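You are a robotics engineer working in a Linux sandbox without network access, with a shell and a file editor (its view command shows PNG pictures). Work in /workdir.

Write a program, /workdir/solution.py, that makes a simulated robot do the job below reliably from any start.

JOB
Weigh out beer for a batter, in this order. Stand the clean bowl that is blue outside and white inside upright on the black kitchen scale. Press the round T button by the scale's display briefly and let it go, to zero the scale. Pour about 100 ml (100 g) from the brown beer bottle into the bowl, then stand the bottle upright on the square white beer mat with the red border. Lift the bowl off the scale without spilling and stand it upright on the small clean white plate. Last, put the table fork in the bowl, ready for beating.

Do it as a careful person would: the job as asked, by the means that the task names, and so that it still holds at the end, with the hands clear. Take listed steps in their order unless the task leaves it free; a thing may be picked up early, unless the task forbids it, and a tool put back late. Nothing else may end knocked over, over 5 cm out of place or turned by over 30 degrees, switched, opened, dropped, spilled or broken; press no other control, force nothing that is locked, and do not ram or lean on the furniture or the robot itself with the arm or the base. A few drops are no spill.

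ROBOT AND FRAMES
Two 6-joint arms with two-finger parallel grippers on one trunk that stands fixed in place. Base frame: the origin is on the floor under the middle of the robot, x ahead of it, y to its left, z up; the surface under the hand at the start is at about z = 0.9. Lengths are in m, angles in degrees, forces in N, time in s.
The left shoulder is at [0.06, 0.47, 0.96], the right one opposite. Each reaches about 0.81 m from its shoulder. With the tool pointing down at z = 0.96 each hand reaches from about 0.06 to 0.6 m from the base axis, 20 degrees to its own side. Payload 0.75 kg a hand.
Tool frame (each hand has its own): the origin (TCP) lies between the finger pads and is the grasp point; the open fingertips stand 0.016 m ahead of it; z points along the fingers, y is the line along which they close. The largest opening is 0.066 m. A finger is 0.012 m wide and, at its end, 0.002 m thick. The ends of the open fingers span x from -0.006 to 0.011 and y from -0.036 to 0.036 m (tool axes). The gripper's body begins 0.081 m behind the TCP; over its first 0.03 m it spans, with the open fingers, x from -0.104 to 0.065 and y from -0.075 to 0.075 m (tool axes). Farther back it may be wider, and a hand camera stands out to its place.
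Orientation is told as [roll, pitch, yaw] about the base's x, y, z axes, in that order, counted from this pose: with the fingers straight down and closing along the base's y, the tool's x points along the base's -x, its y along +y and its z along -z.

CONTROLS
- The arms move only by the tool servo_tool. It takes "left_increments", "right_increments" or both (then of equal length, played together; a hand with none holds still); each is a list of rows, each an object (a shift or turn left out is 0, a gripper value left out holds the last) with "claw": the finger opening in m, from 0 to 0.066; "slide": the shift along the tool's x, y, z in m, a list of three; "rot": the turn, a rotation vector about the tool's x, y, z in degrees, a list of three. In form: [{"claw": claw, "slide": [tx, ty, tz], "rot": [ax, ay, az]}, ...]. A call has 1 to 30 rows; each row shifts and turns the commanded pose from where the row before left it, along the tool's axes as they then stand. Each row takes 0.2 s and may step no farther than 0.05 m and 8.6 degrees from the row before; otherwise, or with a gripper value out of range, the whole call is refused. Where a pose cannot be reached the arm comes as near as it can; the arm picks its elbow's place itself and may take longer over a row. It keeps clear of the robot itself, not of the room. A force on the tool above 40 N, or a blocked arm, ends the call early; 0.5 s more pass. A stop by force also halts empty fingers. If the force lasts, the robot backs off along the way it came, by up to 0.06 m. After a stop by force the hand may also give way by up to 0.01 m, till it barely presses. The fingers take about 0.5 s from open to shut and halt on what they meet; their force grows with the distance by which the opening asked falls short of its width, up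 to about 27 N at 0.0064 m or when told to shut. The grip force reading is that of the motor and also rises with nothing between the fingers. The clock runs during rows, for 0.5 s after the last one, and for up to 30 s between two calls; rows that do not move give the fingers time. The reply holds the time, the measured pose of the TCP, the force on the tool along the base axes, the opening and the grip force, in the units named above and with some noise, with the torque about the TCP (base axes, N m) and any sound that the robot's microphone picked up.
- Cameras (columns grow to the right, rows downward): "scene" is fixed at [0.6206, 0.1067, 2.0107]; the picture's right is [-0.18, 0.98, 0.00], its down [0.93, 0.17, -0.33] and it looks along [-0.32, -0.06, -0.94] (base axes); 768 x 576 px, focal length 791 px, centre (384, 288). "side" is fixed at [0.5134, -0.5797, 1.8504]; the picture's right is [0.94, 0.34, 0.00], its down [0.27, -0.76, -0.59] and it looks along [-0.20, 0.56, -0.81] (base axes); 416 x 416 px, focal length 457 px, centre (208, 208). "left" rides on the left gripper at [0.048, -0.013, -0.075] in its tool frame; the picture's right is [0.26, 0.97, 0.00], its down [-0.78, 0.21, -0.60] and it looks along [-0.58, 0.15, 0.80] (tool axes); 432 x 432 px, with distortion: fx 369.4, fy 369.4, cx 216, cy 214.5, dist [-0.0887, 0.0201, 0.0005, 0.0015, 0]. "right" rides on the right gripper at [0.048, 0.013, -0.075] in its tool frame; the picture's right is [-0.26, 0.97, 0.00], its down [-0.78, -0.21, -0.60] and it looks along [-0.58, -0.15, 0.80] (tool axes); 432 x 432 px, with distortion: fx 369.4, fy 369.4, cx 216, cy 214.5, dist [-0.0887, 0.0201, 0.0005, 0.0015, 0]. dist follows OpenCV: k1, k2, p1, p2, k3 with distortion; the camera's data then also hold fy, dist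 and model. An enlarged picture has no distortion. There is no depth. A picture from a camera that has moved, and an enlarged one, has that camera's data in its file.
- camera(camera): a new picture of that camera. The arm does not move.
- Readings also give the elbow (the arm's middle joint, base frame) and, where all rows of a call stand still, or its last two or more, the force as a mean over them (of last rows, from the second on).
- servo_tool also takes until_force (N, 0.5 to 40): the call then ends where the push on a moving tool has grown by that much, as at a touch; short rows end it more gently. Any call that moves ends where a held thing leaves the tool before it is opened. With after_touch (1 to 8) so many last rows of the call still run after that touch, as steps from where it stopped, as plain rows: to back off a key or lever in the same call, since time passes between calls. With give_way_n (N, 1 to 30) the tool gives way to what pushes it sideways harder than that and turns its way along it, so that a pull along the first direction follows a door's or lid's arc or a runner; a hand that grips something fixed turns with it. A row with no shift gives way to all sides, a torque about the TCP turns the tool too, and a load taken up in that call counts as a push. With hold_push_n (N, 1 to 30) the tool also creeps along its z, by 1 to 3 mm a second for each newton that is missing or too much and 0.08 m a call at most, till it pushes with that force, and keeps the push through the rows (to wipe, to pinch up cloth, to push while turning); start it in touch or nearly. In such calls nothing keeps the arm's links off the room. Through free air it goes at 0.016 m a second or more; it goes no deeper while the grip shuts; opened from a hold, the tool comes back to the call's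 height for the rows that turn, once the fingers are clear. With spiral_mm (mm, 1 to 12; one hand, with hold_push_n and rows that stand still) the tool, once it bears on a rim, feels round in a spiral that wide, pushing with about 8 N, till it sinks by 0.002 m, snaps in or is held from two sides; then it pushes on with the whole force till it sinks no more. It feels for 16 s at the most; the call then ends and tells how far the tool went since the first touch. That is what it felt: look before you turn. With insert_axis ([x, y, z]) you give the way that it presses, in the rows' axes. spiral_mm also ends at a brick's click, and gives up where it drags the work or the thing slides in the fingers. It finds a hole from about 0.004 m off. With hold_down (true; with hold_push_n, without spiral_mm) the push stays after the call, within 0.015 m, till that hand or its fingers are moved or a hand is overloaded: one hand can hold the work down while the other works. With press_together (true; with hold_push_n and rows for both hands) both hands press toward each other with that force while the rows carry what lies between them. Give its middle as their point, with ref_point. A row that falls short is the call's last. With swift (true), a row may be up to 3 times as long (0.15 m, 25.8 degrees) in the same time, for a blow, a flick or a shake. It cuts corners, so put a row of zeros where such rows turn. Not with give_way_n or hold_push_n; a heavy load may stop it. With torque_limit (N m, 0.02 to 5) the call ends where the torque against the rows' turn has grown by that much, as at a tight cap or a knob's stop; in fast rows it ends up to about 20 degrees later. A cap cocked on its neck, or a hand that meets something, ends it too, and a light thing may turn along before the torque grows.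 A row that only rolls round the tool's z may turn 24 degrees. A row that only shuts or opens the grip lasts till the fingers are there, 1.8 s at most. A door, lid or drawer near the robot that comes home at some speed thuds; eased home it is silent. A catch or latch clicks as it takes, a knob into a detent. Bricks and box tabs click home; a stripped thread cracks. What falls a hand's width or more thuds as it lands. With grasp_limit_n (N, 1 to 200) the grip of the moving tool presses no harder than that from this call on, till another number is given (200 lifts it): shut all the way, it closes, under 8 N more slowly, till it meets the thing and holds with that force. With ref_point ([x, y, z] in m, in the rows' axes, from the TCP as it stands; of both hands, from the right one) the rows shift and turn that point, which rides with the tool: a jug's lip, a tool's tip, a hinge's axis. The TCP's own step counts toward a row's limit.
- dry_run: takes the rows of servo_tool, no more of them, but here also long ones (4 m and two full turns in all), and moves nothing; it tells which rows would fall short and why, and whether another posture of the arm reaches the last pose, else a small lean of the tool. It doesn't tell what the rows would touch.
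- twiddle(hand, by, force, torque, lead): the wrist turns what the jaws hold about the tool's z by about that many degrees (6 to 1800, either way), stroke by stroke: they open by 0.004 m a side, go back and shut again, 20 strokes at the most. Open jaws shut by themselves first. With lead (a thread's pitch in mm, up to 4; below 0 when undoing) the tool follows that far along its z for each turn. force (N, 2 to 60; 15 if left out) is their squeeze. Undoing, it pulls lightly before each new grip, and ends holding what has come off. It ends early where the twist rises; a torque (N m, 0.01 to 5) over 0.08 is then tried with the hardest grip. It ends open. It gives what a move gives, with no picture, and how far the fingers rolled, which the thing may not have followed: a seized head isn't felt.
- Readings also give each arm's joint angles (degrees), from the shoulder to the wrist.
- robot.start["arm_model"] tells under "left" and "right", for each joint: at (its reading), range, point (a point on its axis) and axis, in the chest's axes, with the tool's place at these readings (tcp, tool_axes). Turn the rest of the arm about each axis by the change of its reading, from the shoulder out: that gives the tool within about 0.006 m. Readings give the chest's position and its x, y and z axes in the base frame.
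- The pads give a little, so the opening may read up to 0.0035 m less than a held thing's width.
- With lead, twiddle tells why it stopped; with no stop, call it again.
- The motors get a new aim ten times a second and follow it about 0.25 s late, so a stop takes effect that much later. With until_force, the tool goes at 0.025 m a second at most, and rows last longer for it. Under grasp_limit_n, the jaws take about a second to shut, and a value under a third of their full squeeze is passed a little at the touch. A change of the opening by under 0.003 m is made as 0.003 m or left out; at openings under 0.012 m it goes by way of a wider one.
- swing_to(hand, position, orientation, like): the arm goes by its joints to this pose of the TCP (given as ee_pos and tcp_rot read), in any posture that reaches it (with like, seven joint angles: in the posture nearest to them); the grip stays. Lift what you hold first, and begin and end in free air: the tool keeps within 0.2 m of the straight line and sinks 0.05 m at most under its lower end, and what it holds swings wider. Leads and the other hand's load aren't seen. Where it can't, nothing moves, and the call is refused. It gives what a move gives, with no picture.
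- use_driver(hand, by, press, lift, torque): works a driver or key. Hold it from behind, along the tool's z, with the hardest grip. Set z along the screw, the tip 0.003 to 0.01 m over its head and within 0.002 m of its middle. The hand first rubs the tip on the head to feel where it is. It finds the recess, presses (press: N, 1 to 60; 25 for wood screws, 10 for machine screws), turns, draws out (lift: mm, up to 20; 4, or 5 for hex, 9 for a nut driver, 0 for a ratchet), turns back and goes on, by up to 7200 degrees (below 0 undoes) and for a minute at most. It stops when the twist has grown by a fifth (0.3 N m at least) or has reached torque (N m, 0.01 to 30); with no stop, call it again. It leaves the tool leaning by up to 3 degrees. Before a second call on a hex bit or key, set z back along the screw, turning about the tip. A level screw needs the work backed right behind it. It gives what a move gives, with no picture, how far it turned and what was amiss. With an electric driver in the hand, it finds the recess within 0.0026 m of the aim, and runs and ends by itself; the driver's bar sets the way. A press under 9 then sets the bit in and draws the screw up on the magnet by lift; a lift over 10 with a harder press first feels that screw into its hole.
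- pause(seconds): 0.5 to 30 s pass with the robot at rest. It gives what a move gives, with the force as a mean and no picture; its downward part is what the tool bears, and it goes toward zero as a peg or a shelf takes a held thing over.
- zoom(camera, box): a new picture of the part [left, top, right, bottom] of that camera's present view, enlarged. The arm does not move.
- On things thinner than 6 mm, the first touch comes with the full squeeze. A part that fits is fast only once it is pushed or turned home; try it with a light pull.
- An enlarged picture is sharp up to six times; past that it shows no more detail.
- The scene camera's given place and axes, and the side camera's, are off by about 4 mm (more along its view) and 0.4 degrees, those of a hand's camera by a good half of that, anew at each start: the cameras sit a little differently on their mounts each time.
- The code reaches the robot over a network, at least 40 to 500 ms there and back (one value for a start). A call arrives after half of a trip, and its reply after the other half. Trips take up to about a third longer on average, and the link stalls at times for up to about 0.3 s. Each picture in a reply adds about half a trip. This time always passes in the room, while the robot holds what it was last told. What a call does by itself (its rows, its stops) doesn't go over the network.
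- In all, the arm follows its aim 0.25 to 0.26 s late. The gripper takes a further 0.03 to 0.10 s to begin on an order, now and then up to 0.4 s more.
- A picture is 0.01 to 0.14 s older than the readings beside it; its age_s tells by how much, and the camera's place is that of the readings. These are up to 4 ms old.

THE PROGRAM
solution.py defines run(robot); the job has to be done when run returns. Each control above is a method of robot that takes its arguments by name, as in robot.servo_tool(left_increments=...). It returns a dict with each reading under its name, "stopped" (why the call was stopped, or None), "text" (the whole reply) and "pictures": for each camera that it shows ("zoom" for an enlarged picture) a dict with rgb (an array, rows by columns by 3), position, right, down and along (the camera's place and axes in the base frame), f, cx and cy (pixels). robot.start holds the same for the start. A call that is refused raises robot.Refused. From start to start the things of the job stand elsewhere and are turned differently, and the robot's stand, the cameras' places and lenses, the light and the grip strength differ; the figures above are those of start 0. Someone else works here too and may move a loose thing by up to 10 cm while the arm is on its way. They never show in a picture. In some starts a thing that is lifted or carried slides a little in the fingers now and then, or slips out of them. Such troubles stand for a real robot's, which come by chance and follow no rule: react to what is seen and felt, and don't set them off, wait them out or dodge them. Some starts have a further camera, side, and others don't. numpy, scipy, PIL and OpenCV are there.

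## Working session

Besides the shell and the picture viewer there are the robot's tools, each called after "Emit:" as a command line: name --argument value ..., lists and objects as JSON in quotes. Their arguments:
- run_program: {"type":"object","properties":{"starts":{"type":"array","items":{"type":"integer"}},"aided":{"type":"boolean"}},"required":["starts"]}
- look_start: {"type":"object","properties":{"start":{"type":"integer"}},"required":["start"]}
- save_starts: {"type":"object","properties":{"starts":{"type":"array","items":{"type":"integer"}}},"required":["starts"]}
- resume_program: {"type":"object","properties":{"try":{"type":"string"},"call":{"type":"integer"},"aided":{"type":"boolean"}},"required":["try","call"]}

Start 0 reads:
time_s: 0.0
left_ee_pos: [0.2821, 0.2141, 1.1749]
left_tcp_rot: [0.5, 0.4, -0.1]
left_contact_force: [0.1, 0.3, -0.4]
left_torque: [-0.01, -0.03, 0.0]
left_width: 0.066
left_gripper_force: 0.1
left_joint angles: [49.0, 0.9, 0.0, 66.4, 0.0, 113.3, 48.9]
left_elbow: [0.1019, 0.4212, 1.259]
right_ee_pos: [0.3005, -0.4702, 1.1585]
right_tcp_rot: [-0.1, 0.3, 0.2]
right_contact_force: [-0.2, 1.1, 0.0]
right_torque: [-0.01, 0.02, -0.02]
right_width: 0.066
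right_gripper_force: 0.1
right_joint angles: [0.0, -19.2, 0.0, 90.7, -0.1, 108.9, -0.2]
right_elbow: [0.017, -0.4699, 1.263]
chest position: [0.0001, 0.0, 0.9599]
chest axes: [[1.0, 0.0, 0.0], [0.0, 1.0, 0.0], [0.0, 0.0, 1.0]]
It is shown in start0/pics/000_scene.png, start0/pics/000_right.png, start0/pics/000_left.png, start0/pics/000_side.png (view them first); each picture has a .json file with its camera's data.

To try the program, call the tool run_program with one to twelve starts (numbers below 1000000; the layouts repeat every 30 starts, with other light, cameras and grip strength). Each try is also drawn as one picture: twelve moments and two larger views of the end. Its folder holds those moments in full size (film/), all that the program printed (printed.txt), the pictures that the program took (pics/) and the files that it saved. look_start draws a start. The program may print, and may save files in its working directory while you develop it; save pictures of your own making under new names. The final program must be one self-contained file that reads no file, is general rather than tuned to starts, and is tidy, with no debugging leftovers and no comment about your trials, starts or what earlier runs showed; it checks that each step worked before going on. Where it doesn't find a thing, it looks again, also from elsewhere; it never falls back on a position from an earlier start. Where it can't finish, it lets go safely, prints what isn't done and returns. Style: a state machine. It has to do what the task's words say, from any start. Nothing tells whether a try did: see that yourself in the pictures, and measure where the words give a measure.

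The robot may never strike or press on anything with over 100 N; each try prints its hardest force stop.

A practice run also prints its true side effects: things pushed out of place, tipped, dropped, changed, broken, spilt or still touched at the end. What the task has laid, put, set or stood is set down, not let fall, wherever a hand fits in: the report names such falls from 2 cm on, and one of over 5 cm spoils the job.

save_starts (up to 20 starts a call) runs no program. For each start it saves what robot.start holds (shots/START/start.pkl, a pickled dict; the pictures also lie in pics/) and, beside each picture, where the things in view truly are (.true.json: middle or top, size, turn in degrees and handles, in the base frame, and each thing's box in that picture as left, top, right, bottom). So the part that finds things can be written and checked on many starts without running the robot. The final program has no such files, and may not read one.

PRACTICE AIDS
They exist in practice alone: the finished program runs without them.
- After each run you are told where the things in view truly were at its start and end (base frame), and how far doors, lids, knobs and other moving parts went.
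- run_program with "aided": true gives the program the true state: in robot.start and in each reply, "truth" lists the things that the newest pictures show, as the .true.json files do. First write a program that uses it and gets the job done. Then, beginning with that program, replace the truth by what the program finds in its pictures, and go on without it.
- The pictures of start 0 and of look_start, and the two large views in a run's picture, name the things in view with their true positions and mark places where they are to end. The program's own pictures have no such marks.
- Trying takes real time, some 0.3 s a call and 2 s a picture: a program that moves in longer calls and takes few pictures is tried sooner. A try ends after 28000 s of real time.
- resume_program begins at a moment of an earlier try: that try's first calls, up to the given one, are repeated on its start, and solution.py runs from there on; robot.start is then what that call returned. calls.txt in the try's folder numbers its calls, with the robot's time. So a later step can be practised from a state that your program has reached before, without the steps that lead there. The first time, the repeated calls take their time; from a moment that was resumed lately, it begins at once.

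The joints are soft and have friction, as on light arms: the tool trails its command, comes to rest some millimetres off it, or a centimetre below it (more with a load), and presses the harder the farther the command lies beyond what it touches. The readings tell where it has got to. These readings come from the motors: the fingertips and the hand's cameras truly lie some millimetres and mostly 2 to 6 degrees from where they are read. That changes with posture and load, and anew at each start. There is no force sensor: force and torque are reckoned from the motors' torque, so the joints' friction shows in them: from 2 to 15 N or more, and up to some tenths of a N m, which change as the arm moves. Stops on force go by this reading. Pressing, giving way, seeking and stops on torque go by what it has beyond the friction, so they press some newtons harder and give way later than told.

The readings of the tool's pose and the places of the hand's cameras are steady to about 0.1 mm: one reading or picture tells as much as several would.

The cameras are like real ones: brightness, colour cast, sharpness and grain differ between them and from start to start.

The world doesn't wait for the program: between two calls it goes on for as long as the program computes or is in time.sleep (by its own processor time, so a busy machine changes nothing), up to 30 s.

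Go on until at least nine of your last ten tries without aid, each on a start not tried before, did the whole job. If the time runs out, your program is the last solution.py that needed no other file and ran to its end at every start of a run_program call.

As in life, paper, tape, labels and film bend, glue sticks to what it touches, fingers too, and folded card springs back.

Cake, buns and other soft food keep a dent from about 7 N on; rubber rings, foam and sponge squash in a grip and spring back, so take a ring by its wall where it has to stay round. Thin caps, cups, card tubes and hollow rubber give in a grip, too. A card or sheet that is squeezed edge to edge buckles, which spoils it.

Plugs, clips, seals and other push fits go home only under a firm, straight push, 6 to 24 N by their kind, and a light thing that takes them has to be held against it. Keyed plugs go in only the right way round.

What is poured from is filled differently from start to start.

```bash
cd /workdir; ls -laR . | head -50; nproc; free -g; python3 -V; pip list 2>/dev/null
```

```text
.:
total 16
drwxr-xr-x  4 agent agent 4096 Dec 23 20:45 .
drwxr-xr-x 22 root  root  4096 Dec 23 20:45 ..
drwxr-xr-x  2 agent agent 4096 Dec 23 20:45 pics
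drwxr-xr-x  3 agent agent 4096 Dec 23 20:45 start0

./pics:
total 8
drwxr-xr-x 2 agent agent 4096 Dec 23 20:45 .
drwxr-xr-x 4 agent agent 4096 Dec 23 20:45 ..

./start0:
total 12
drwxr-xr-x 3 agent agent 4096 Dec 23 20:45 .
drwxr-xr-x 4 agent agent 4096 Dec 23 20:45 ..
drwxr-xr-x 2 agent agent 4096 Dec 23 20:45 pics

./start0/pics:
total 1560
drwxr-xr-x 2 agent agent   4096 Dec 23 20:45 .
drwxr-xr-x 3 agent agent   4096 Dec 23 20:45 ..
-rw-r--r-- 1 agent agent    276 Jan  1  1970 000_left.json
-rw-r--r-- 1 agent agent 290205 Jan  1  1970 000_left.png
-rw-r--r-- 1 agent agent    278 Jan  1  1970 000_right.json
-rw-r--r-- 1 agent agent 291998 Jan  1  1970 000_right.png
-rw-r--r-- 1 agent agent    196 Jan  1  1970 000_scene.json
-rw-r--r-- 1 agent agent 702326 Jan  1  1970 000_scene.png
-rw-r--r-- 1 agent agent    196 Jan  1  1970 000_side.json
-rw-r--r-- 1 agent agent 279397 Jan  1  1970 000_side.png
2
               total        used        free      shared  buff/cache   available
Mem:               3           0           3           0           0           3
Swap:              0           0           0
Python 3.13.15
```

View /workdir/start0/pics/000_scene.png

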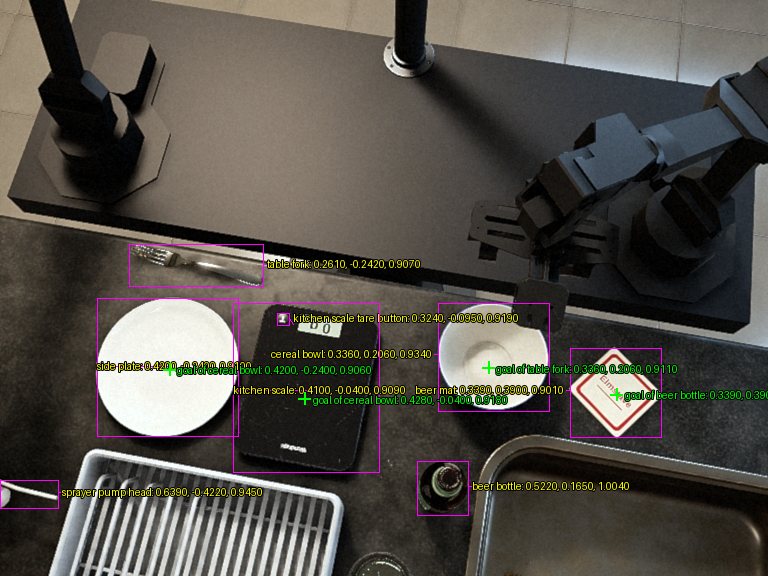

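View /workdir/start0/pics/000_side.png

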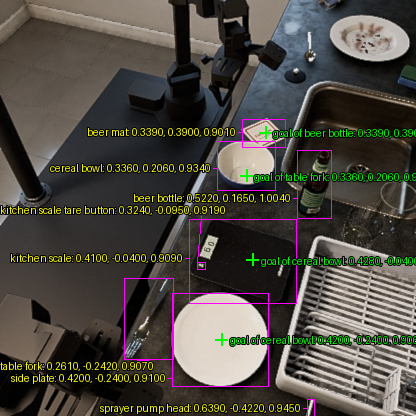

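View /workdir/start0/pics/000_left.png

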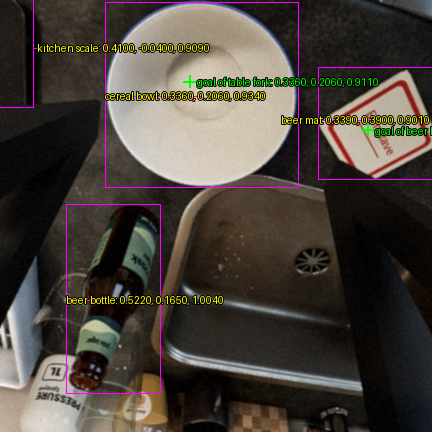

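View /workdir/start0/pics/000_right.png

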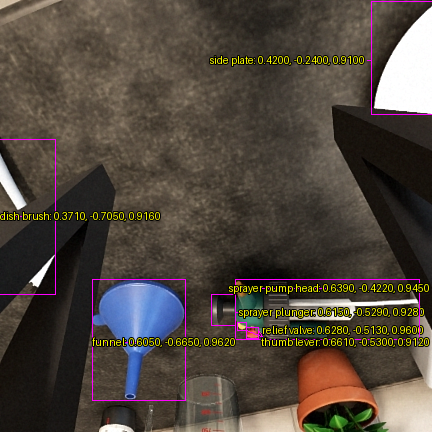

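Emit:
save_starts --starts '[0,1,2,3,4,5,6,7,8,9,10,11,12,13,14,15,16,17,18,19]'

```text
shots/0: start.pkl, pics/000_scene.true.json, pics/000_right.true.json, pics/000_left.true.json, pics/000_side.true.json
shots/1: start.pkl, pics/000_scene.true.json, pics/000_right.true.json, pics/000_left.true.json, pics/000_side.true.json
shots/2: start.pkl, pics/000_scene.true.json, pics/000_right.true.json, pics/000_left.true.json, pics/000_side.true.json
shots/3: start.pkl, pics/000_scene.true.json, pics/000_right.true.json, pics/000_left.true.json, pics/000_side.true.json
shots/4: start.pkl, pics/000_scene.true.json, pics/000_right.true.json, pics/000_left.true.json, pics/000_side.true.json
shots/5: start.pkl, pics/000_scene.true.json, pics/000_right.true.json, pics/000_left.true.json, pics/000_side.true.json
shots/6: start.pkl, pics/000_scene.true.json, pics/000_right.true.json, pics/000_left.true.json, pics/000_side.true.json
shots/7: start.pkl, pics/000_scene.true.json, pics/000_right.true.json, pics/000_left.true.json, pics/000_side.true.json
shots/8: start.pkl, pics/000_scene.true.json, pics/000_right.true.json, pics/000_left.true.json, pics/000_side.true.json
shots/9: start.pkl, pics/000_scene.true.json, pics/000_right.true.json, pics/000_left.true.json, pics/000_side.true.json
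shots/10: start.pkl, pics/000_scene.true.json, pics/000_right.true.json, pics/000_left.true.json, pics/000_side.true.json
shots/11: start.pkl, pics/000_scene.true.json, pics/000_right.true.json, pics/000_left.true.json, pics/000_side.true.json
shots/12: start.pkl, pics/000_scene.true.json, pics/000_right.true.json, pics/000_left.true.json, pics/000_side.true.json
shots/13: start.pkl, pics/000_scene.true.json, pics/000_right.true.json, pics/000_left.true.json, pics/000_side.true.json
shots/14: start.pkl, pics/000_scene.true.json, pics/000_right.true.json, pics/000_left.true.json, pics/000_side.true.json
shots/15: start.pkl, pics/000_scene.true.json, pics/000_right.true.json, pics/000_left.true.json, pics/000_side.true.json
shots/16: start.pkl, pics/000_scene.true.json, pics/000_right.true.json, pics/000_left.true.json, pics/000_side.true.json
shots/17: start.pkl, pics/000_scene.true.json, pics/000_right.true.json, pics/000_left.true.json, pics/000_side.true.json
shots/18: start.pkl, pics/000_scene.true.json, pics/000_right.true.json, pics/000_left.true.json, pics/000_side.true.json
shots/19: start.pkl, pics/000_scene.true.json, pics/000_right.true.json, pics/000_left.true.json, pics/000_side.true.json
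```

```bash
cd /workdir; cat start0/pics/*.json; python3 -c "
import numpy, scipy, PIL, cv2
print(numpy.__version__, scipy.__version__, PIL.__version__, cv2.__version__)"; python3 -c "import matplotlib" ; python3 -c "import sklearn"; python3 -c "import torch"; which gcc g++ cc
```

```text
{"position": [0.2351, 0.2013, 1.2495], "right": [-0.2553, 0.9668, 0.0094], "down": [0.7801, 0.2002, 0.5928], "along": [0.5713, 0.1587, -0.8052], "f": 369.4, "cx": 216.0, "cy": 214.5, "fy": 369.4, "dist": [-0.0887, 0.0201, 0.0005, 0.0015, 0], "model": "radial", "age_s": 0.036}{"position": [0.2527, -0.457, 1.2342], "right": [0.2527, 0.9675, -0.0033], "down": [0.7801, -0.2017, 0.5923], "along": [0.5724, -0.1521, -0.8058], "f": 369.4, "cx": 216.0, "cy": 214.5, "fy": 369.4, "dist": [-0.0887, 0.0201, 0.0005, 0.0015, 0], "model": "radial", "age_s": 0.023}{"position": [0.6206, 0.1067, 2.0107], "right": [-0.1825, 0.9832, 0.0], "down": [0.929, 0.1725, -0.3274], "along": [-0.3219, -0.0598, -0.9449], "f": 791.3, "cx": 384.0, "cy": 288.0, "age_s": 0.09}{"position": [0.5134, -0.5797, 1.8504], "right": [0.94, 0.3411, 0.0], "down": [0.2747, -0.7571, -0.5927], "along": [-0.2022, 0.5571, -0.8054], "f": 457.0, "cx": 208.0, "cy": 208.0, "age_s": 0.082}2.3.5 1.16.1 12.3.0 4.12.0Traceback (most recent call last):
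  File "<string>", line 1, in <module>
    import matplotlib
ModuleNotFoundError: No module named 'matplotlib'
Traceback (most recent call last):
  File "<string>", line 1, in <module>
    import sklearn
ModuleNotFoundError: No module named 'sklearn'
Traceback (most recent call last):
  File "<string>", line 1, in <module>
    import torch
ModuleNotFoundError: No module named 'torch'
which: no gcc in (/usr/local/sbin:/usr/local/bin:/usr/sbin:/usr/bin:/sbin:/bin)
which: no g++ in (/usr/local/sbin:/usr/local/bin:/usr/sbin:/usr/bin:/sbin:/bin)
which: no cc in (/usr/local/sbin:/usr/local/bin:/usr/sbin:/usr/bin:/sbin:/bin)
```

Emit:
save_starts --starts '[20,21,22,23,24,25,26,27,28,29,30,31,32,33,34,35,36,37,38,39]'

```text
shots/20: start.pkl, pics/000_scene.true.json, pics/000_right.true.json, pics/000_left.true.json, pics/000_side.true.json
shots/21: start.pkl, pics/000_scene.true.json, pics/000_right.true.json, pics/000_left.true.json, pics/000_side.true.json
shots/22: start.pkl, pics/000_scene.true.json, pics/000_right.true.json, pics/000_left.true.json, pics/000_side.true.json
shots/23: start.pkl, pics/000_scene.true.json, pics/000_right.true.json, pics/000_left.true.json, pics/000_side.true.json
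shots/24: start.pkl, pics/000_scene.true.json, pics/000_right.true.json, pics/000_left.true.json, pics/000_side.true.json
shots/25: start.pkl, pics/000_scene.true.json, pics/000_right.true.json, pics/000_left.true.json, pics/000_side.true.json
shots/26: start.pkl, pics/000_scene.true.json, pics/000_right.true.json, pics/000_left.true.json, pics/000_side.true.json
shots/27: start.pkl, pics/000_scene.true.json, pics/000_right.true.json, pics/000_left.true.json, pics/000_side.true.json
shots/28: start.pkl, pics/000_scene.true.json, pics/000_right.true.json, pics/000_left.true.json, pics/000_side.true.json
shots/29: start.pkl, pics/000_scene.true.json, pics/000_right.true.json, pics/000_left.true.json, pics/000_side.true.json
shots/30: start.pkl, pics/000_scene.true.json, pics/000_right.true.json, pics/000_left.true.json, pics/000_side.true.json
shots/31: start.pkl, pics/000_scene.true.json, pics/000_right.true.json, pics/000_left.true.json, pics/000_side.true.json
shots/32: start.pkl, pics/000_scene.true.json, pics/000_right.true.json, pics/000_left.true.json, pics/000_side.true.json
shots/33: start.pkl, pics/000_scene.true.json, pics/000_right.true.json, pics/000_left.true.json, pics/000_side.true.json
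shots/34: start.pkl, pics/000_scene.true.json, pics/000_right.true.json, pics/000_left.true.json, pics/000_side.true.json
shots/35: start.pkl, pics/000_scene.true.json, pics/000_right.true.json, pics/000_left.true.json, pics/000_side.true.json
shots/36: start.pkl, pics/000_scene.true.json, pics/000_right.true.json, pics/000_left.true.json, pics/000_side.true.json
shots/37: start.pkl, pics/000_scene.true.json, pics/000_right.true.json, pics/000_left.true.json, pics/000_side.true.json
shots/38: start.pkl, pics/000_scene.true.json, pics/000_right.true.json, pics/000_left.true.json, pics/000_side.true.json
shots/39: start.pkl, pics/000_scene.true.json, pics/000_right.true.json, pics/000_left.true.json, pics/000_side.true.json
```

```bash
cd /workdir; ls -R shots/0; cat shots/0/pics/000_scene.true.json; python3 -c "
import pickle
s=pickle.load(open('shots/0/start.pkl','rb'))
for k,v in s.items():
    if k=='pictures':
        for c,p in v.items(): print(c,{a:(b if a!='rgb' else b.shape) for a,b in p.items()})
    else: print(k,repr(v))
"
```

```text
shots/0:
pics
start.pkl

shots/0/pics:
000_left.json
000_left.png
000_left.true.json
000_right.json
000_right.png
000_right.true.json
000_scene.json
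000_scene.png
000_scene.true.json
000_side.json
000_side.png
000_side.true.json
{"time_s": 0.0, "things": [{"name": "cereal bowl", "centre": [0.336, 0.206, 0.934], "size": [0.15, 0.148, 0.068], "yaw": -51.0, "tilt": 0, "foot_top_z": [0.9, 0.968], "box": [438, 303, 549, 411]}, {"name": "kitchen scale pan", "top": [0.428, -0.04, 0.918], "size": [0.146, 0.14], "yaw": -90.0}, {"name": "kitchen scale tare button", "centre": [0.324, -0.095, 0.919], "handles": [[0.324, -0.095, 0.921]], "moves": "slides", "axis": [0.0, 0.0, -1.0], "now": -0.0, "shut_open": [0.0, 0.002], "box": [277, 313, 289, 325]}, {"name": "beer bottle", "centre": [0.522, 0.165, 1.004], "size": [0.059, 0.059, 0.207], "yaw": -103.0, "tilt": 0, "foot_top_z": [0.9, 1.107], "box": [417, 461, 468, 515]}, {"name": "beer mat", "centre": [0.339, 0.39, 0.901], "size": [0.094, 0.094, 0.002], "yaw": 51.0, "tilt": 0, "foot_top_z": [0.9, 0.902], "box": [570, 348, 661, 437]}, {"name": "side plate", "top": [0.42, -0.24, 0.906], "size": [0.117, 0.117], "yaw": -90.0}, {"name": "table fork", "centre": [0.261, -0.242, 0.907], "size": [0.203, 0.027, 0.014], "yaw": -93.0, "tilt": 0, "foot_top_z": [0.9, 0.914], "box": [129, 244, 263, 286]}, {"name": "dish brush", "centre": [0.371, -0.705, 0.916], "size": [0.277, 0.079, 0.056], "yaw": 0.0, "tilt": 12, "foot_top_z": [0.864, 0.969]}, {"name": "side plate", "centre": [0.42, -0.24, 0.91], "size": [0.2, 0.197, 0.02], "yaw": -90.0, "tilt": 0, "foot_top_z": [0.9, 0.92], "box": [97, 298, 238, 436]}, {"name": "kitchen scale", "centre": [0.41, -0.04, 0.909], "size": [0.17, 0.22, 0.018], "yaw": -90.0, "tilt": 0, "foot_top_z": [0.9, 0.918], "box": [233, 303, 379, 472]}, {"name": "relief valve", "centre": [0.628, -0.513, 0.96], "handles": [[0.628, -0.513, 0.961]], "moves": "slides", "axis": [0.32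, -0.21, 0.92], "now": -0.0, "shut_open": [0.0, 0.008]}, {"name": "sprayer plunger", "centre": [0.615, -0.529, 0.928], "handles": [[0.612, -0.552, 0.924]], "moves": "slides", "axis": [-0.15, -0.97, -0.18], "now": 0.0, "shut_open": [0.0, 0.085]}, {"name": "sprayer pump head", "centre": [0.639, -0.422, 0.945], "size": [0.181, 0.07, 0.216], "yaw": -5.0, "tilt": 100, "foot_top_z": [0.862, 1.027], "box": [0, 480, 58, 508]}, {"name": "funnel", "centre": [0.605, -0.665, 0.962], "size": [0.135, 0.115, 0.125], "yaw": -90.0, "tilt": 0, "foot_top_z": [0.9, 1.025]}, {"name": "thumb lever", "centre": [0.661, -0.53, 0.912], "handles": [[0.673, -0.539, 0.906]], "moves": "turns", "axis": [0.32, -0.21, 0.92], "pivot": [0.641, -0.521, 0.921], "now": -0.0, "shut_open": [0.0, 14.0]}]}stopped None
text 'time_s: 0.0\nleft_ee_pos: [0.2821, 0.2141, 1.1749]\nleft_tcp_rot: [0.5, 0.4, -0.1]\nleft_contact_force: [0.1, 0.3, -0.4]\nleft_torque: [-0.01, -0.03, 0.0]\nleft_width: 0.066\nleft_gripper_force: 0.1\nleft_joint angles: [49.0, 0.9, 0.0, 66.4, 0.0, 113.3, 48.9]\nleft_elbow: [0.1019, 0.4212, 1.259]\nright_ee_pos: [0.3005, -0.4702, 1.1585]\nright_tcp_rot: [-0.1, 0.3, 0.2]\nright_contact_force: [-0.2, 1.1, 0.0]\nright_torque: [-0.01, 0.02, -0.02]\nright_width: 0.066\nright_gripper_force: 0.1\nright_joint angles: [0.0, -19.2, 0.0, 90.7, -0.1, 108.9, -0.2]\nright_elbow: [0.017, -0.4699, 1.263]\nchest position: [0.0001, 0.0, 0.9599]\nchest axes: [[1.0, 0.0, 0.0], [0.0, 1.0, 0.0], [0.0, 0.0, 1.0]]'
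time_s 0.0
left_ee_pos [0.2821, 0.2141, 1.1749]
left_tcp_rot [0.5, 0.4, -0.1]
left_contact_force [0.1, 0.3, -0.4]
left_torque [-0.01, -0.03, 0.0]
left_width 0.066
left_gripper_force 0.1
left_joint angles [49.0, 0.9, 0.0, 66.4, 0.0, 113.3, 48.9]
left_elbow [0.1019, 0.4212, 1.259]
right_ee_pos [0.3005, -0.4702, 1.1585]
right_tcp_rot [-0.1, 0.3, 0.2]
right_contact_force [-0.2, 1.1, 0.0]
right_torque [-0.01, 0.02, -0.02]
right_width 0.066
right_gripper_force 0.1
right_joint angles [0.0, -19.2, 0.0, 90.7, -0.1, 108.9, -0.2]
right_elbow [0.017, -0.4699, 1.263]
chest position [0.0001, 0.0, 0.9599]
chest axes [[1.0, 0.0, 0.0], [0.0, 1.0, 0.0], [0.0, 0.0, 1.0]]
scene {'position': array([0.6206, 0.1067, 2.0107]), 'right': array([-0.1825,  0.9832,  0.    ]), 'down': array([ 0.929 ,  0.1725, -0.3274]), 'along': array([-0.3219, -0.0598, -0.9449]), 'f': 791.3, 'cx': 384.0, 'cy': 288.0, 'age_s': 0.09, 'rgb': (576, 768, 3)}
right {'position': array([ 0.2527, -0.457 ,  1.2342]), 'right': array([ 0.2527,  0.9675, -0.0033]), 'down': array([ 0.7801, -0.2017,  0.5923]), 'along': array([ 0.5724, -0.1521, -0.8058]), 'f': 369.4, 'cx': 216.0, 'cy': 214.5, 'fy': 369.4, 'dist': array([-0.0887,  0.0201,  0.0005,  0.0015,  0.    ]), 'model': 'radial', 'age_s': 0.023, 'rgb': (432, 432, 3)}
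left {'position': array([0.2351, 0.2013, 1.2495]), 'right': array([-0.2553,  0.9668,  0.0094]), 'down': array([0.7801, 0.2002, 0.5928]), 'along': array([ 0.5713,  0.1587, -0.8052]), 'f': 369.4, 'cx': 216.0, 'cy': 214.5, 'fy': 369.4, 'dist': array([-0.0887,  0.0201,  0.0005,  0.0015,  0.    ]), 'model': 'radial', 'age_s': 0.036, 'rgb': (432, 432, 3)}
side {'position': array([ 0.5134, -0.5797,  1.8504]), 'right': array([0.94  , 0.3411, 0.    ]), 'down': array([ 0.2747, -0.7571, -0.5927]), 'along': array([-0.2022,  0.5571, -0.8054]), 'f': 457.0, 'cx': 208.0, 'cy': 208.0, 'age_s': 0.082, 'rgb': (416, 416, 3)}
arm_model {'left': {'at': [49.01, 0.9, 0.0, 66.44, 0.03, 113.32, 48.91], 'range': [[-175.0, 175.0], [-104.0, 70.0], [0.0, 0.0], [2.0, 178.0], [-175.0, 175.0], [-105.0, 126.0], [-175.0, 175.0]], 'point': [[0.06, 0.47, -0.048], [0.06, 0.47, 0.0], [0.06, 0.47, 0.0], [0.1022, 0.4215, 0.299], [0.2232, 0.2822, 0.3761], [0.2838, 0.2125, 0.4146], [0.2829, 0.2134, 0.3099]], 'axis': [[0.0, 0.0, -1.0], [0.7548, 0.656, 0.0], [0.0, 0.0, 0.0], [0.7548, 0.656, 0.0], [-0.6054, 0.6965, -0.3853], [0.7549, 0.6558, -0.0005], [0.0079, -0.0083, 0.9999]], 'slides': [False, False, False, False, False, False, False], 'tcp': [0.2823, 0.2142, 0.2149], 'tool_axes': [[-1.0, 0.0011, 0.0071], [0.0011, 1.0, 0.0083], [-0.0071, 0.0083, -0.9999]]}, 'right': {'at': [0.01, -19.24, 0.0, 90.72, -0.09, 108.91, -0.24], 'range': [[-175.0, 175.0], [-104.0, 70.0], [0.0, 0.0], [2.0, 178.0], [-175.0, 175.0], [-105.0, 126.0], [-175.0, 175.0]], 'point': [[0.06, -0.47, -0.0481], [0.06, -0.47, 0.0], [0.06, -0.47, 0.0], [0.0174, -0.47, 0.3029], [0.207, -0.47, 0.3664], [0.3018, -0.47, 0.3982], [0.3011, -0.4701, 0.2934]], 'axis': [[0.0, 0.0, 1.0], [-0.0002, 1.0, 0.0], [0.0, 0.0, 0.0], [-0.0002, 1.0, 0.0], [0.9482, 0.0002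, 0.3176], [0.0003, 1.0, -0.0015], [-0.0068, -0.0015, -1.0]], 'slides': [False, False, False, False, False, False, False], 'tcp': [0.3005, -0.4703, 0.1984], 'tool_axes': [[-1.0, -0.003, 0.006], [-0.003, 1.0, -0.0015], [-0.006, -0.0015, -1.0]]}}
```

```bash
cd /workdir; mkdir -p dev view; cat > dev/sheet.py <<'E'
import pickle,sys,numpy as np,cv2,json,glob
def load(i): return pickle.load(open(f'/workdir/shots/{i}/start.pkl','rb'))
def truth(i):
    d={}
    for f in sorted(glob.glob(f'/workdir/shots/{i}/pics/*.true.json')):
        for t in json.load(open(f))['things']:
            k=t['name']+('_top' if 'top' in t else '')
            d.setdefault(k,t)
    return d
if __name__=='__main__':
    for g in range(5):
        ims=[]
        for i in range(g*6,g*6+6):
            im=load(i)['pictures']['scene']['rgb'][:,:,::-1].copy()
            cv2.putText(im,str(i),(10,40),0,1.3,(0,255,255),3)
            ims.append(cv2.resize(im,(768,576)))
        cv2.imwrite(f'view/scene{g}.jpg',np.vstack([np.hstack(ims[:2]),np.hstack(ims[2:4]),np.hstack(ims[4:])]))
    for i in range(40):
        t=truth(i); s=load(i)
        def f(k):
            if k not in t: return 'NONE'
            c=t[k].get('centre',t[k].get('top'))
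            return '%.3f,%6.3f,%.3f %4d'%(*c,t[k].get('yaw',0))
        print(i,'|'.join(f(k) for k in ['cereal bowl','beer bottle','beer mat','kitchen scale','side plate','table fork']), list(s['pictures'])[-1])
E
python3 dev/sheet.py
```

```text
0 0.336, 0.206,0.934  -51|0.522, 0.165,1.004 -103|0.339, 0.390,0.901   51|0.410,-0.040,0.909  -90|0.420,-0.240,0.910  -90|0.261,-0.242,0.907  -93 side
1 0.313, 0.196,0.934   83|0.546, 0.179,1.004  143|0.315, 0.352,0.901   53|0.410,-0.040,0.909  -90|0.420,-0.240,0.910  -90|0.257,-0.233,0.907  -97 side
2 0.322, 0.146,0.934    9|0.529, 0.074,1.004 -172|0.315, 0.349,0.901 -128|0.410,-0.090,0.909  -90|0.420,-0.290,0.910  -90|0.280,-0.269,0.907  -90 side
3 0.389, 0.132,0.934   57|0.553, 0.131,1.004   19|0.345, 0.339,0.901  -66|NONE|0.470,-0.290,0.910  -90|0.302,-0.340,0.907  -93 side
4 0.368, 0.071,0.934   81|0.548, 0.025,1.004 -102|0.284, 0.337,0.901  -12|0.410,-0.140,0.909  -90|0.420,-0.340,0.910  -90|0.265,-0.303,0.907  -91 side
5 0.392, 0.164,0.934  178|0.528, 0.179,1.004   21|0.282, 0.311,0.901  126|0.410,-0.040,0.909  -90|0.420,-0.240,0.910  -90|0.246,-0.233,0.907  -91 side
6 0.420, 0.124,0.934   35|0.611, 0.083,1.004   29|0.400, 0.323,0.901   16|0.510,-0.140,0.909  -90|0.520,-0.340,0.910  -90|0.380,-0.319,0.907  -90 side
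7 0.412, 0.204,0.934 -168|0.564, 0.201,1.004  -51|0.346, 0.431,0.901  133|0.460, 0.010,0.909  -90|0.470,-0.190,0.910  -90|0.336,-0.203,0.907  -90 side
8 0.348, 0.130,0.934  -20|0.548, 0.127,1.004  -51|0.376, 0.291,0.902   -4|0.410,-0.090,0.909  -90|0.420,-0.290,0.910  -90|0.266,-0.295,0.907  -83 side
9 0.337, 0.168,0.934  154|0.497, 0.123,1.004   68|0.372, 0.380,0.902  159|0.410,-0.040,0.909  -90|0.420,-0.240,0.910  -90|0.255,-0.172,0.907  -84 side
10 0.337, 0.165,0.934 -102|0.548, 0.138,1.004  -29|0.267, 0.392,0.901 -175|0.410,-0.040,0.909  -90|0.420,-0.240,0.910  -90|0.280,-0.219,0.907  -90 side
11 0.324, 0.161,0.934   91|0.455, 0.165,1.004  160|0.290, 0.372,0.901  164|0.410,-0.040,0.909  -90|0.420,-0.240,0.910  -90|0.280,-0.219,0.907  -90 side
12 0.290, 0.056,0.934   87|0.541, 0.054,1.004  148|0.314, 0.204,0.901   -4|0.410,-0.140,0.909  -90|0.420,-0.340,0.910  -90|0.272,-0.366,0.907  104 side
13 0.427, 0.113,0.934 -169|0.576, 0.124,1.004  -90|0.298, 0.368,0.901    7|0.410,-0.090,0.909  -90|0.420,-0.290,0.910  -90|0.280,-0.337,0.907   99 side
14 0.335, 0.077,0.934  -13|0.546, 0.011,1.004  101|0.289, 0.311,0.901   85|0.410,-0.140,0.909  -90|0.411,-0.383,0.910  -92|0.254,-0.394,0.907  -87 side
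15 0.407, 0.136,0.934 -178|0.544, 0.113,1.004   51|0.364, 0.324,0.902 -110|0.410,-0.040,0.909  -90|0.420,-0.240,0.910  -90|0.252,-0.258,0.907   85 side
16 0.330, 0.218,0.934  -44|0.511, 0.233,1.004 -113|0.353, 0.409,0.901  115|0.410, 0.010,0.909  -90|0.420,-0.190,0.910  -90|0.265,-0.236,0.907   86 side
17 0.412, 0.066,0.934 -178|0.616, 0.005,1.004  120|0.430, 0.276,0.901  -96|0.510,-0.140,0.909  -90|0.520,-0.340,0.910  -90|0.367,-0.469,0.907   89 side
18 0.370, 0.140,0.934  -90|0.522, 0.137,1.004  109|0.330, 0.288,0.901 -154|0.410,-0.040,0.909  -90|0.420,-0.240,0.910  -90|0.280,-0.219,0.907  -90 side
19 0.351, 0.166,0.934  135|0.517, 0.160,1.004  164|0.372, 0.328,0.902  144|0.410,-0.040,0.909  -90|0.420,-0.240,0.910  -90|0.272,-0.302,0.907  -98 side
20 0.411, 0.172,0.934 -168|0.583, 0.125,1.004   55|0.334, 0.398,0.901  -25|0.460,-0.040,0.909  -90|0.470,-0.240,0.910  -90|0.330,-0.219,0.907  -90 side
21 0.406, 0.157,0.934  -82|0.553, 0.159,1.004  112|0.343, 0.337,0.901    4|0.460,-0.040,0.909  -90|0.470,-0.240,0.910  -90|0.327,-0.303,0.907  -82 side
22 0.334, 0.196,0.934  -69|0.515, 0.154,1.004 -106|0.312, 0.404,0.901 -157|0.410,-0.040,0.909  -90|0.420,-0.240,0.910  -90|0.249,-0.239,0.907  -89 side
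23 0.311, 0.165,0.934  -89|0.513, 0.133,1.004 -144|0.357, 0.334,0.901  -22|0.410,-0.090,0.909  -90|0.420,-0.290,0.910  -90|0.267,-0.308,0.907  -78 side
24 0.323, 0.211,0.934 -132|0.491, 0.098,1.004  177|0.345, 0.442,0.901  138|0.410,-0.040,0.909  -90|0.408,-0.258,0.910  -88|0.248,-0.182,0.907  -89 side
25 0.308, 0.162,0.934   97|0.506, 0.132,1.004  -94|0.308, 0.360,0.901  137|0.410,-0.040,0.909  -90|0.420,-0.240,0.910  -90|0.280,-0.219,0.907  -90 side
26 0.370, 0.128,0.934   89|0.510, 0.134,1.004 -155|0.313, 0.279,0.901    4|0.410,-0.090,0.909  -90|0.420,-0.290,0.910  -90|0.280,-0.269,0.907  -90 side
27 0.351, 0.202,0.934 -128|0.535, 0.126,1.004  -58|0.345, 0.428,0.901   28|0.410,-0.040,0.909  -90|0.420,-0.240,0.910  -90|0.258,-0.260,0.907 -101 side
28 0.422, 0.164,0.934 -169|0.576, 0.174,1.004  -90|0.319, 0.424,0.901 -178|0.410,-0.040,0.909  -90|0.420,-0.240,0.910  -90|0.260,-0.201,0.907  -89 side
29 0.318, 0.113,0.934   24|0.479, 0.105,1.004 -150|0.272, 0.308,0.901  171|0.410,-0.090,0.909  -90|0.420,-0.290,0.910  -90|0.280,-0.269,0.907  -90 side
30 0.336, 0.206,0.934  -51|0.522, 0.165,1.004 -103|0.339, 0.390,0.901   51|0.410,-0.040,0.909  -90|0.420,-0.240,0.910  -90|0.261,-0.242,0.907  -93 side
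31 0.313, 0.196,0.934   83|0.546, 0.179,1.004  143|0.315, 0.352,0.901   53|0.410,-0.040,0.909  -90|0.420,-0.240,0.910  -90|0.257,-0.233,0.907  -97 side
32 0.322, 0.146,0.934    9|0.529, 0.074,1.004 -172|0.315, 0.349,0.901 -128|0.410,-0.090,0.909  -90|0.420,-0.290,0.910  -90|0.280,-0.269,0.907  -90 side
33 0.389, 0.132,0.934   57|0.553, 0.131,1.004   19|0.345, 0.339,0.901  -66|0.460,-0.090,0.909  -90|0.470,-0.290,0.910  -90|0.302,-0.340,0.907  -93 side
34 0.368, 0.071,0.934   81|0.548, 0.025,1.004 -102|0.284, 0.337,0.901  -12|0.410,-0.140,0.909  -90|0.420,-0.340,0.910  -90|0.266,-0.303,0.907  -91 side
35 0.392, 0.164,0.934  178|0.528, 0.179,1.004   21|0.282, 0.311,0.901  126|0.410,-0.040,0.909  -90|0.420,-0.240,0.910  -90|0.246,-0.233,0.907  -91 side
36 0.420, 0.124,0.934   35|0.611, 0.083,1.004   29|0.400, 0.323,0.901   16|0.510,-0.140,0.909  -90|0.520,-0.340,0.910  -90|0.380,-0.319,0.907  -90 side
37 0.412, 0.204,0.934 -168|0.564, 0.201,1.004  -51|0.346, 0.431,0.901  133|0.460, 0.010,0.909  -90|0.470,-0.190,0.910  -90|0.336,-0.203,0.907  -90 side
38 0.348, 0.130,0.934  -20|0.548, 0.127,1.004  -51|0.376, 0.291,0.902   -4|0.410,-0.090,0.909  -90|0.420,-0.290,0.910  -90|0.266,-0.295,0.907  -84 side
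39 0.337, 0.168,0.934  154|0.497, 0.123,1.004   68|0.372, 0.380,0.902  159|0.410,-0.040,0.909  -90|0.420,-0.240,0.910  -90|0.255,-0.172,0.907  -84 side
```

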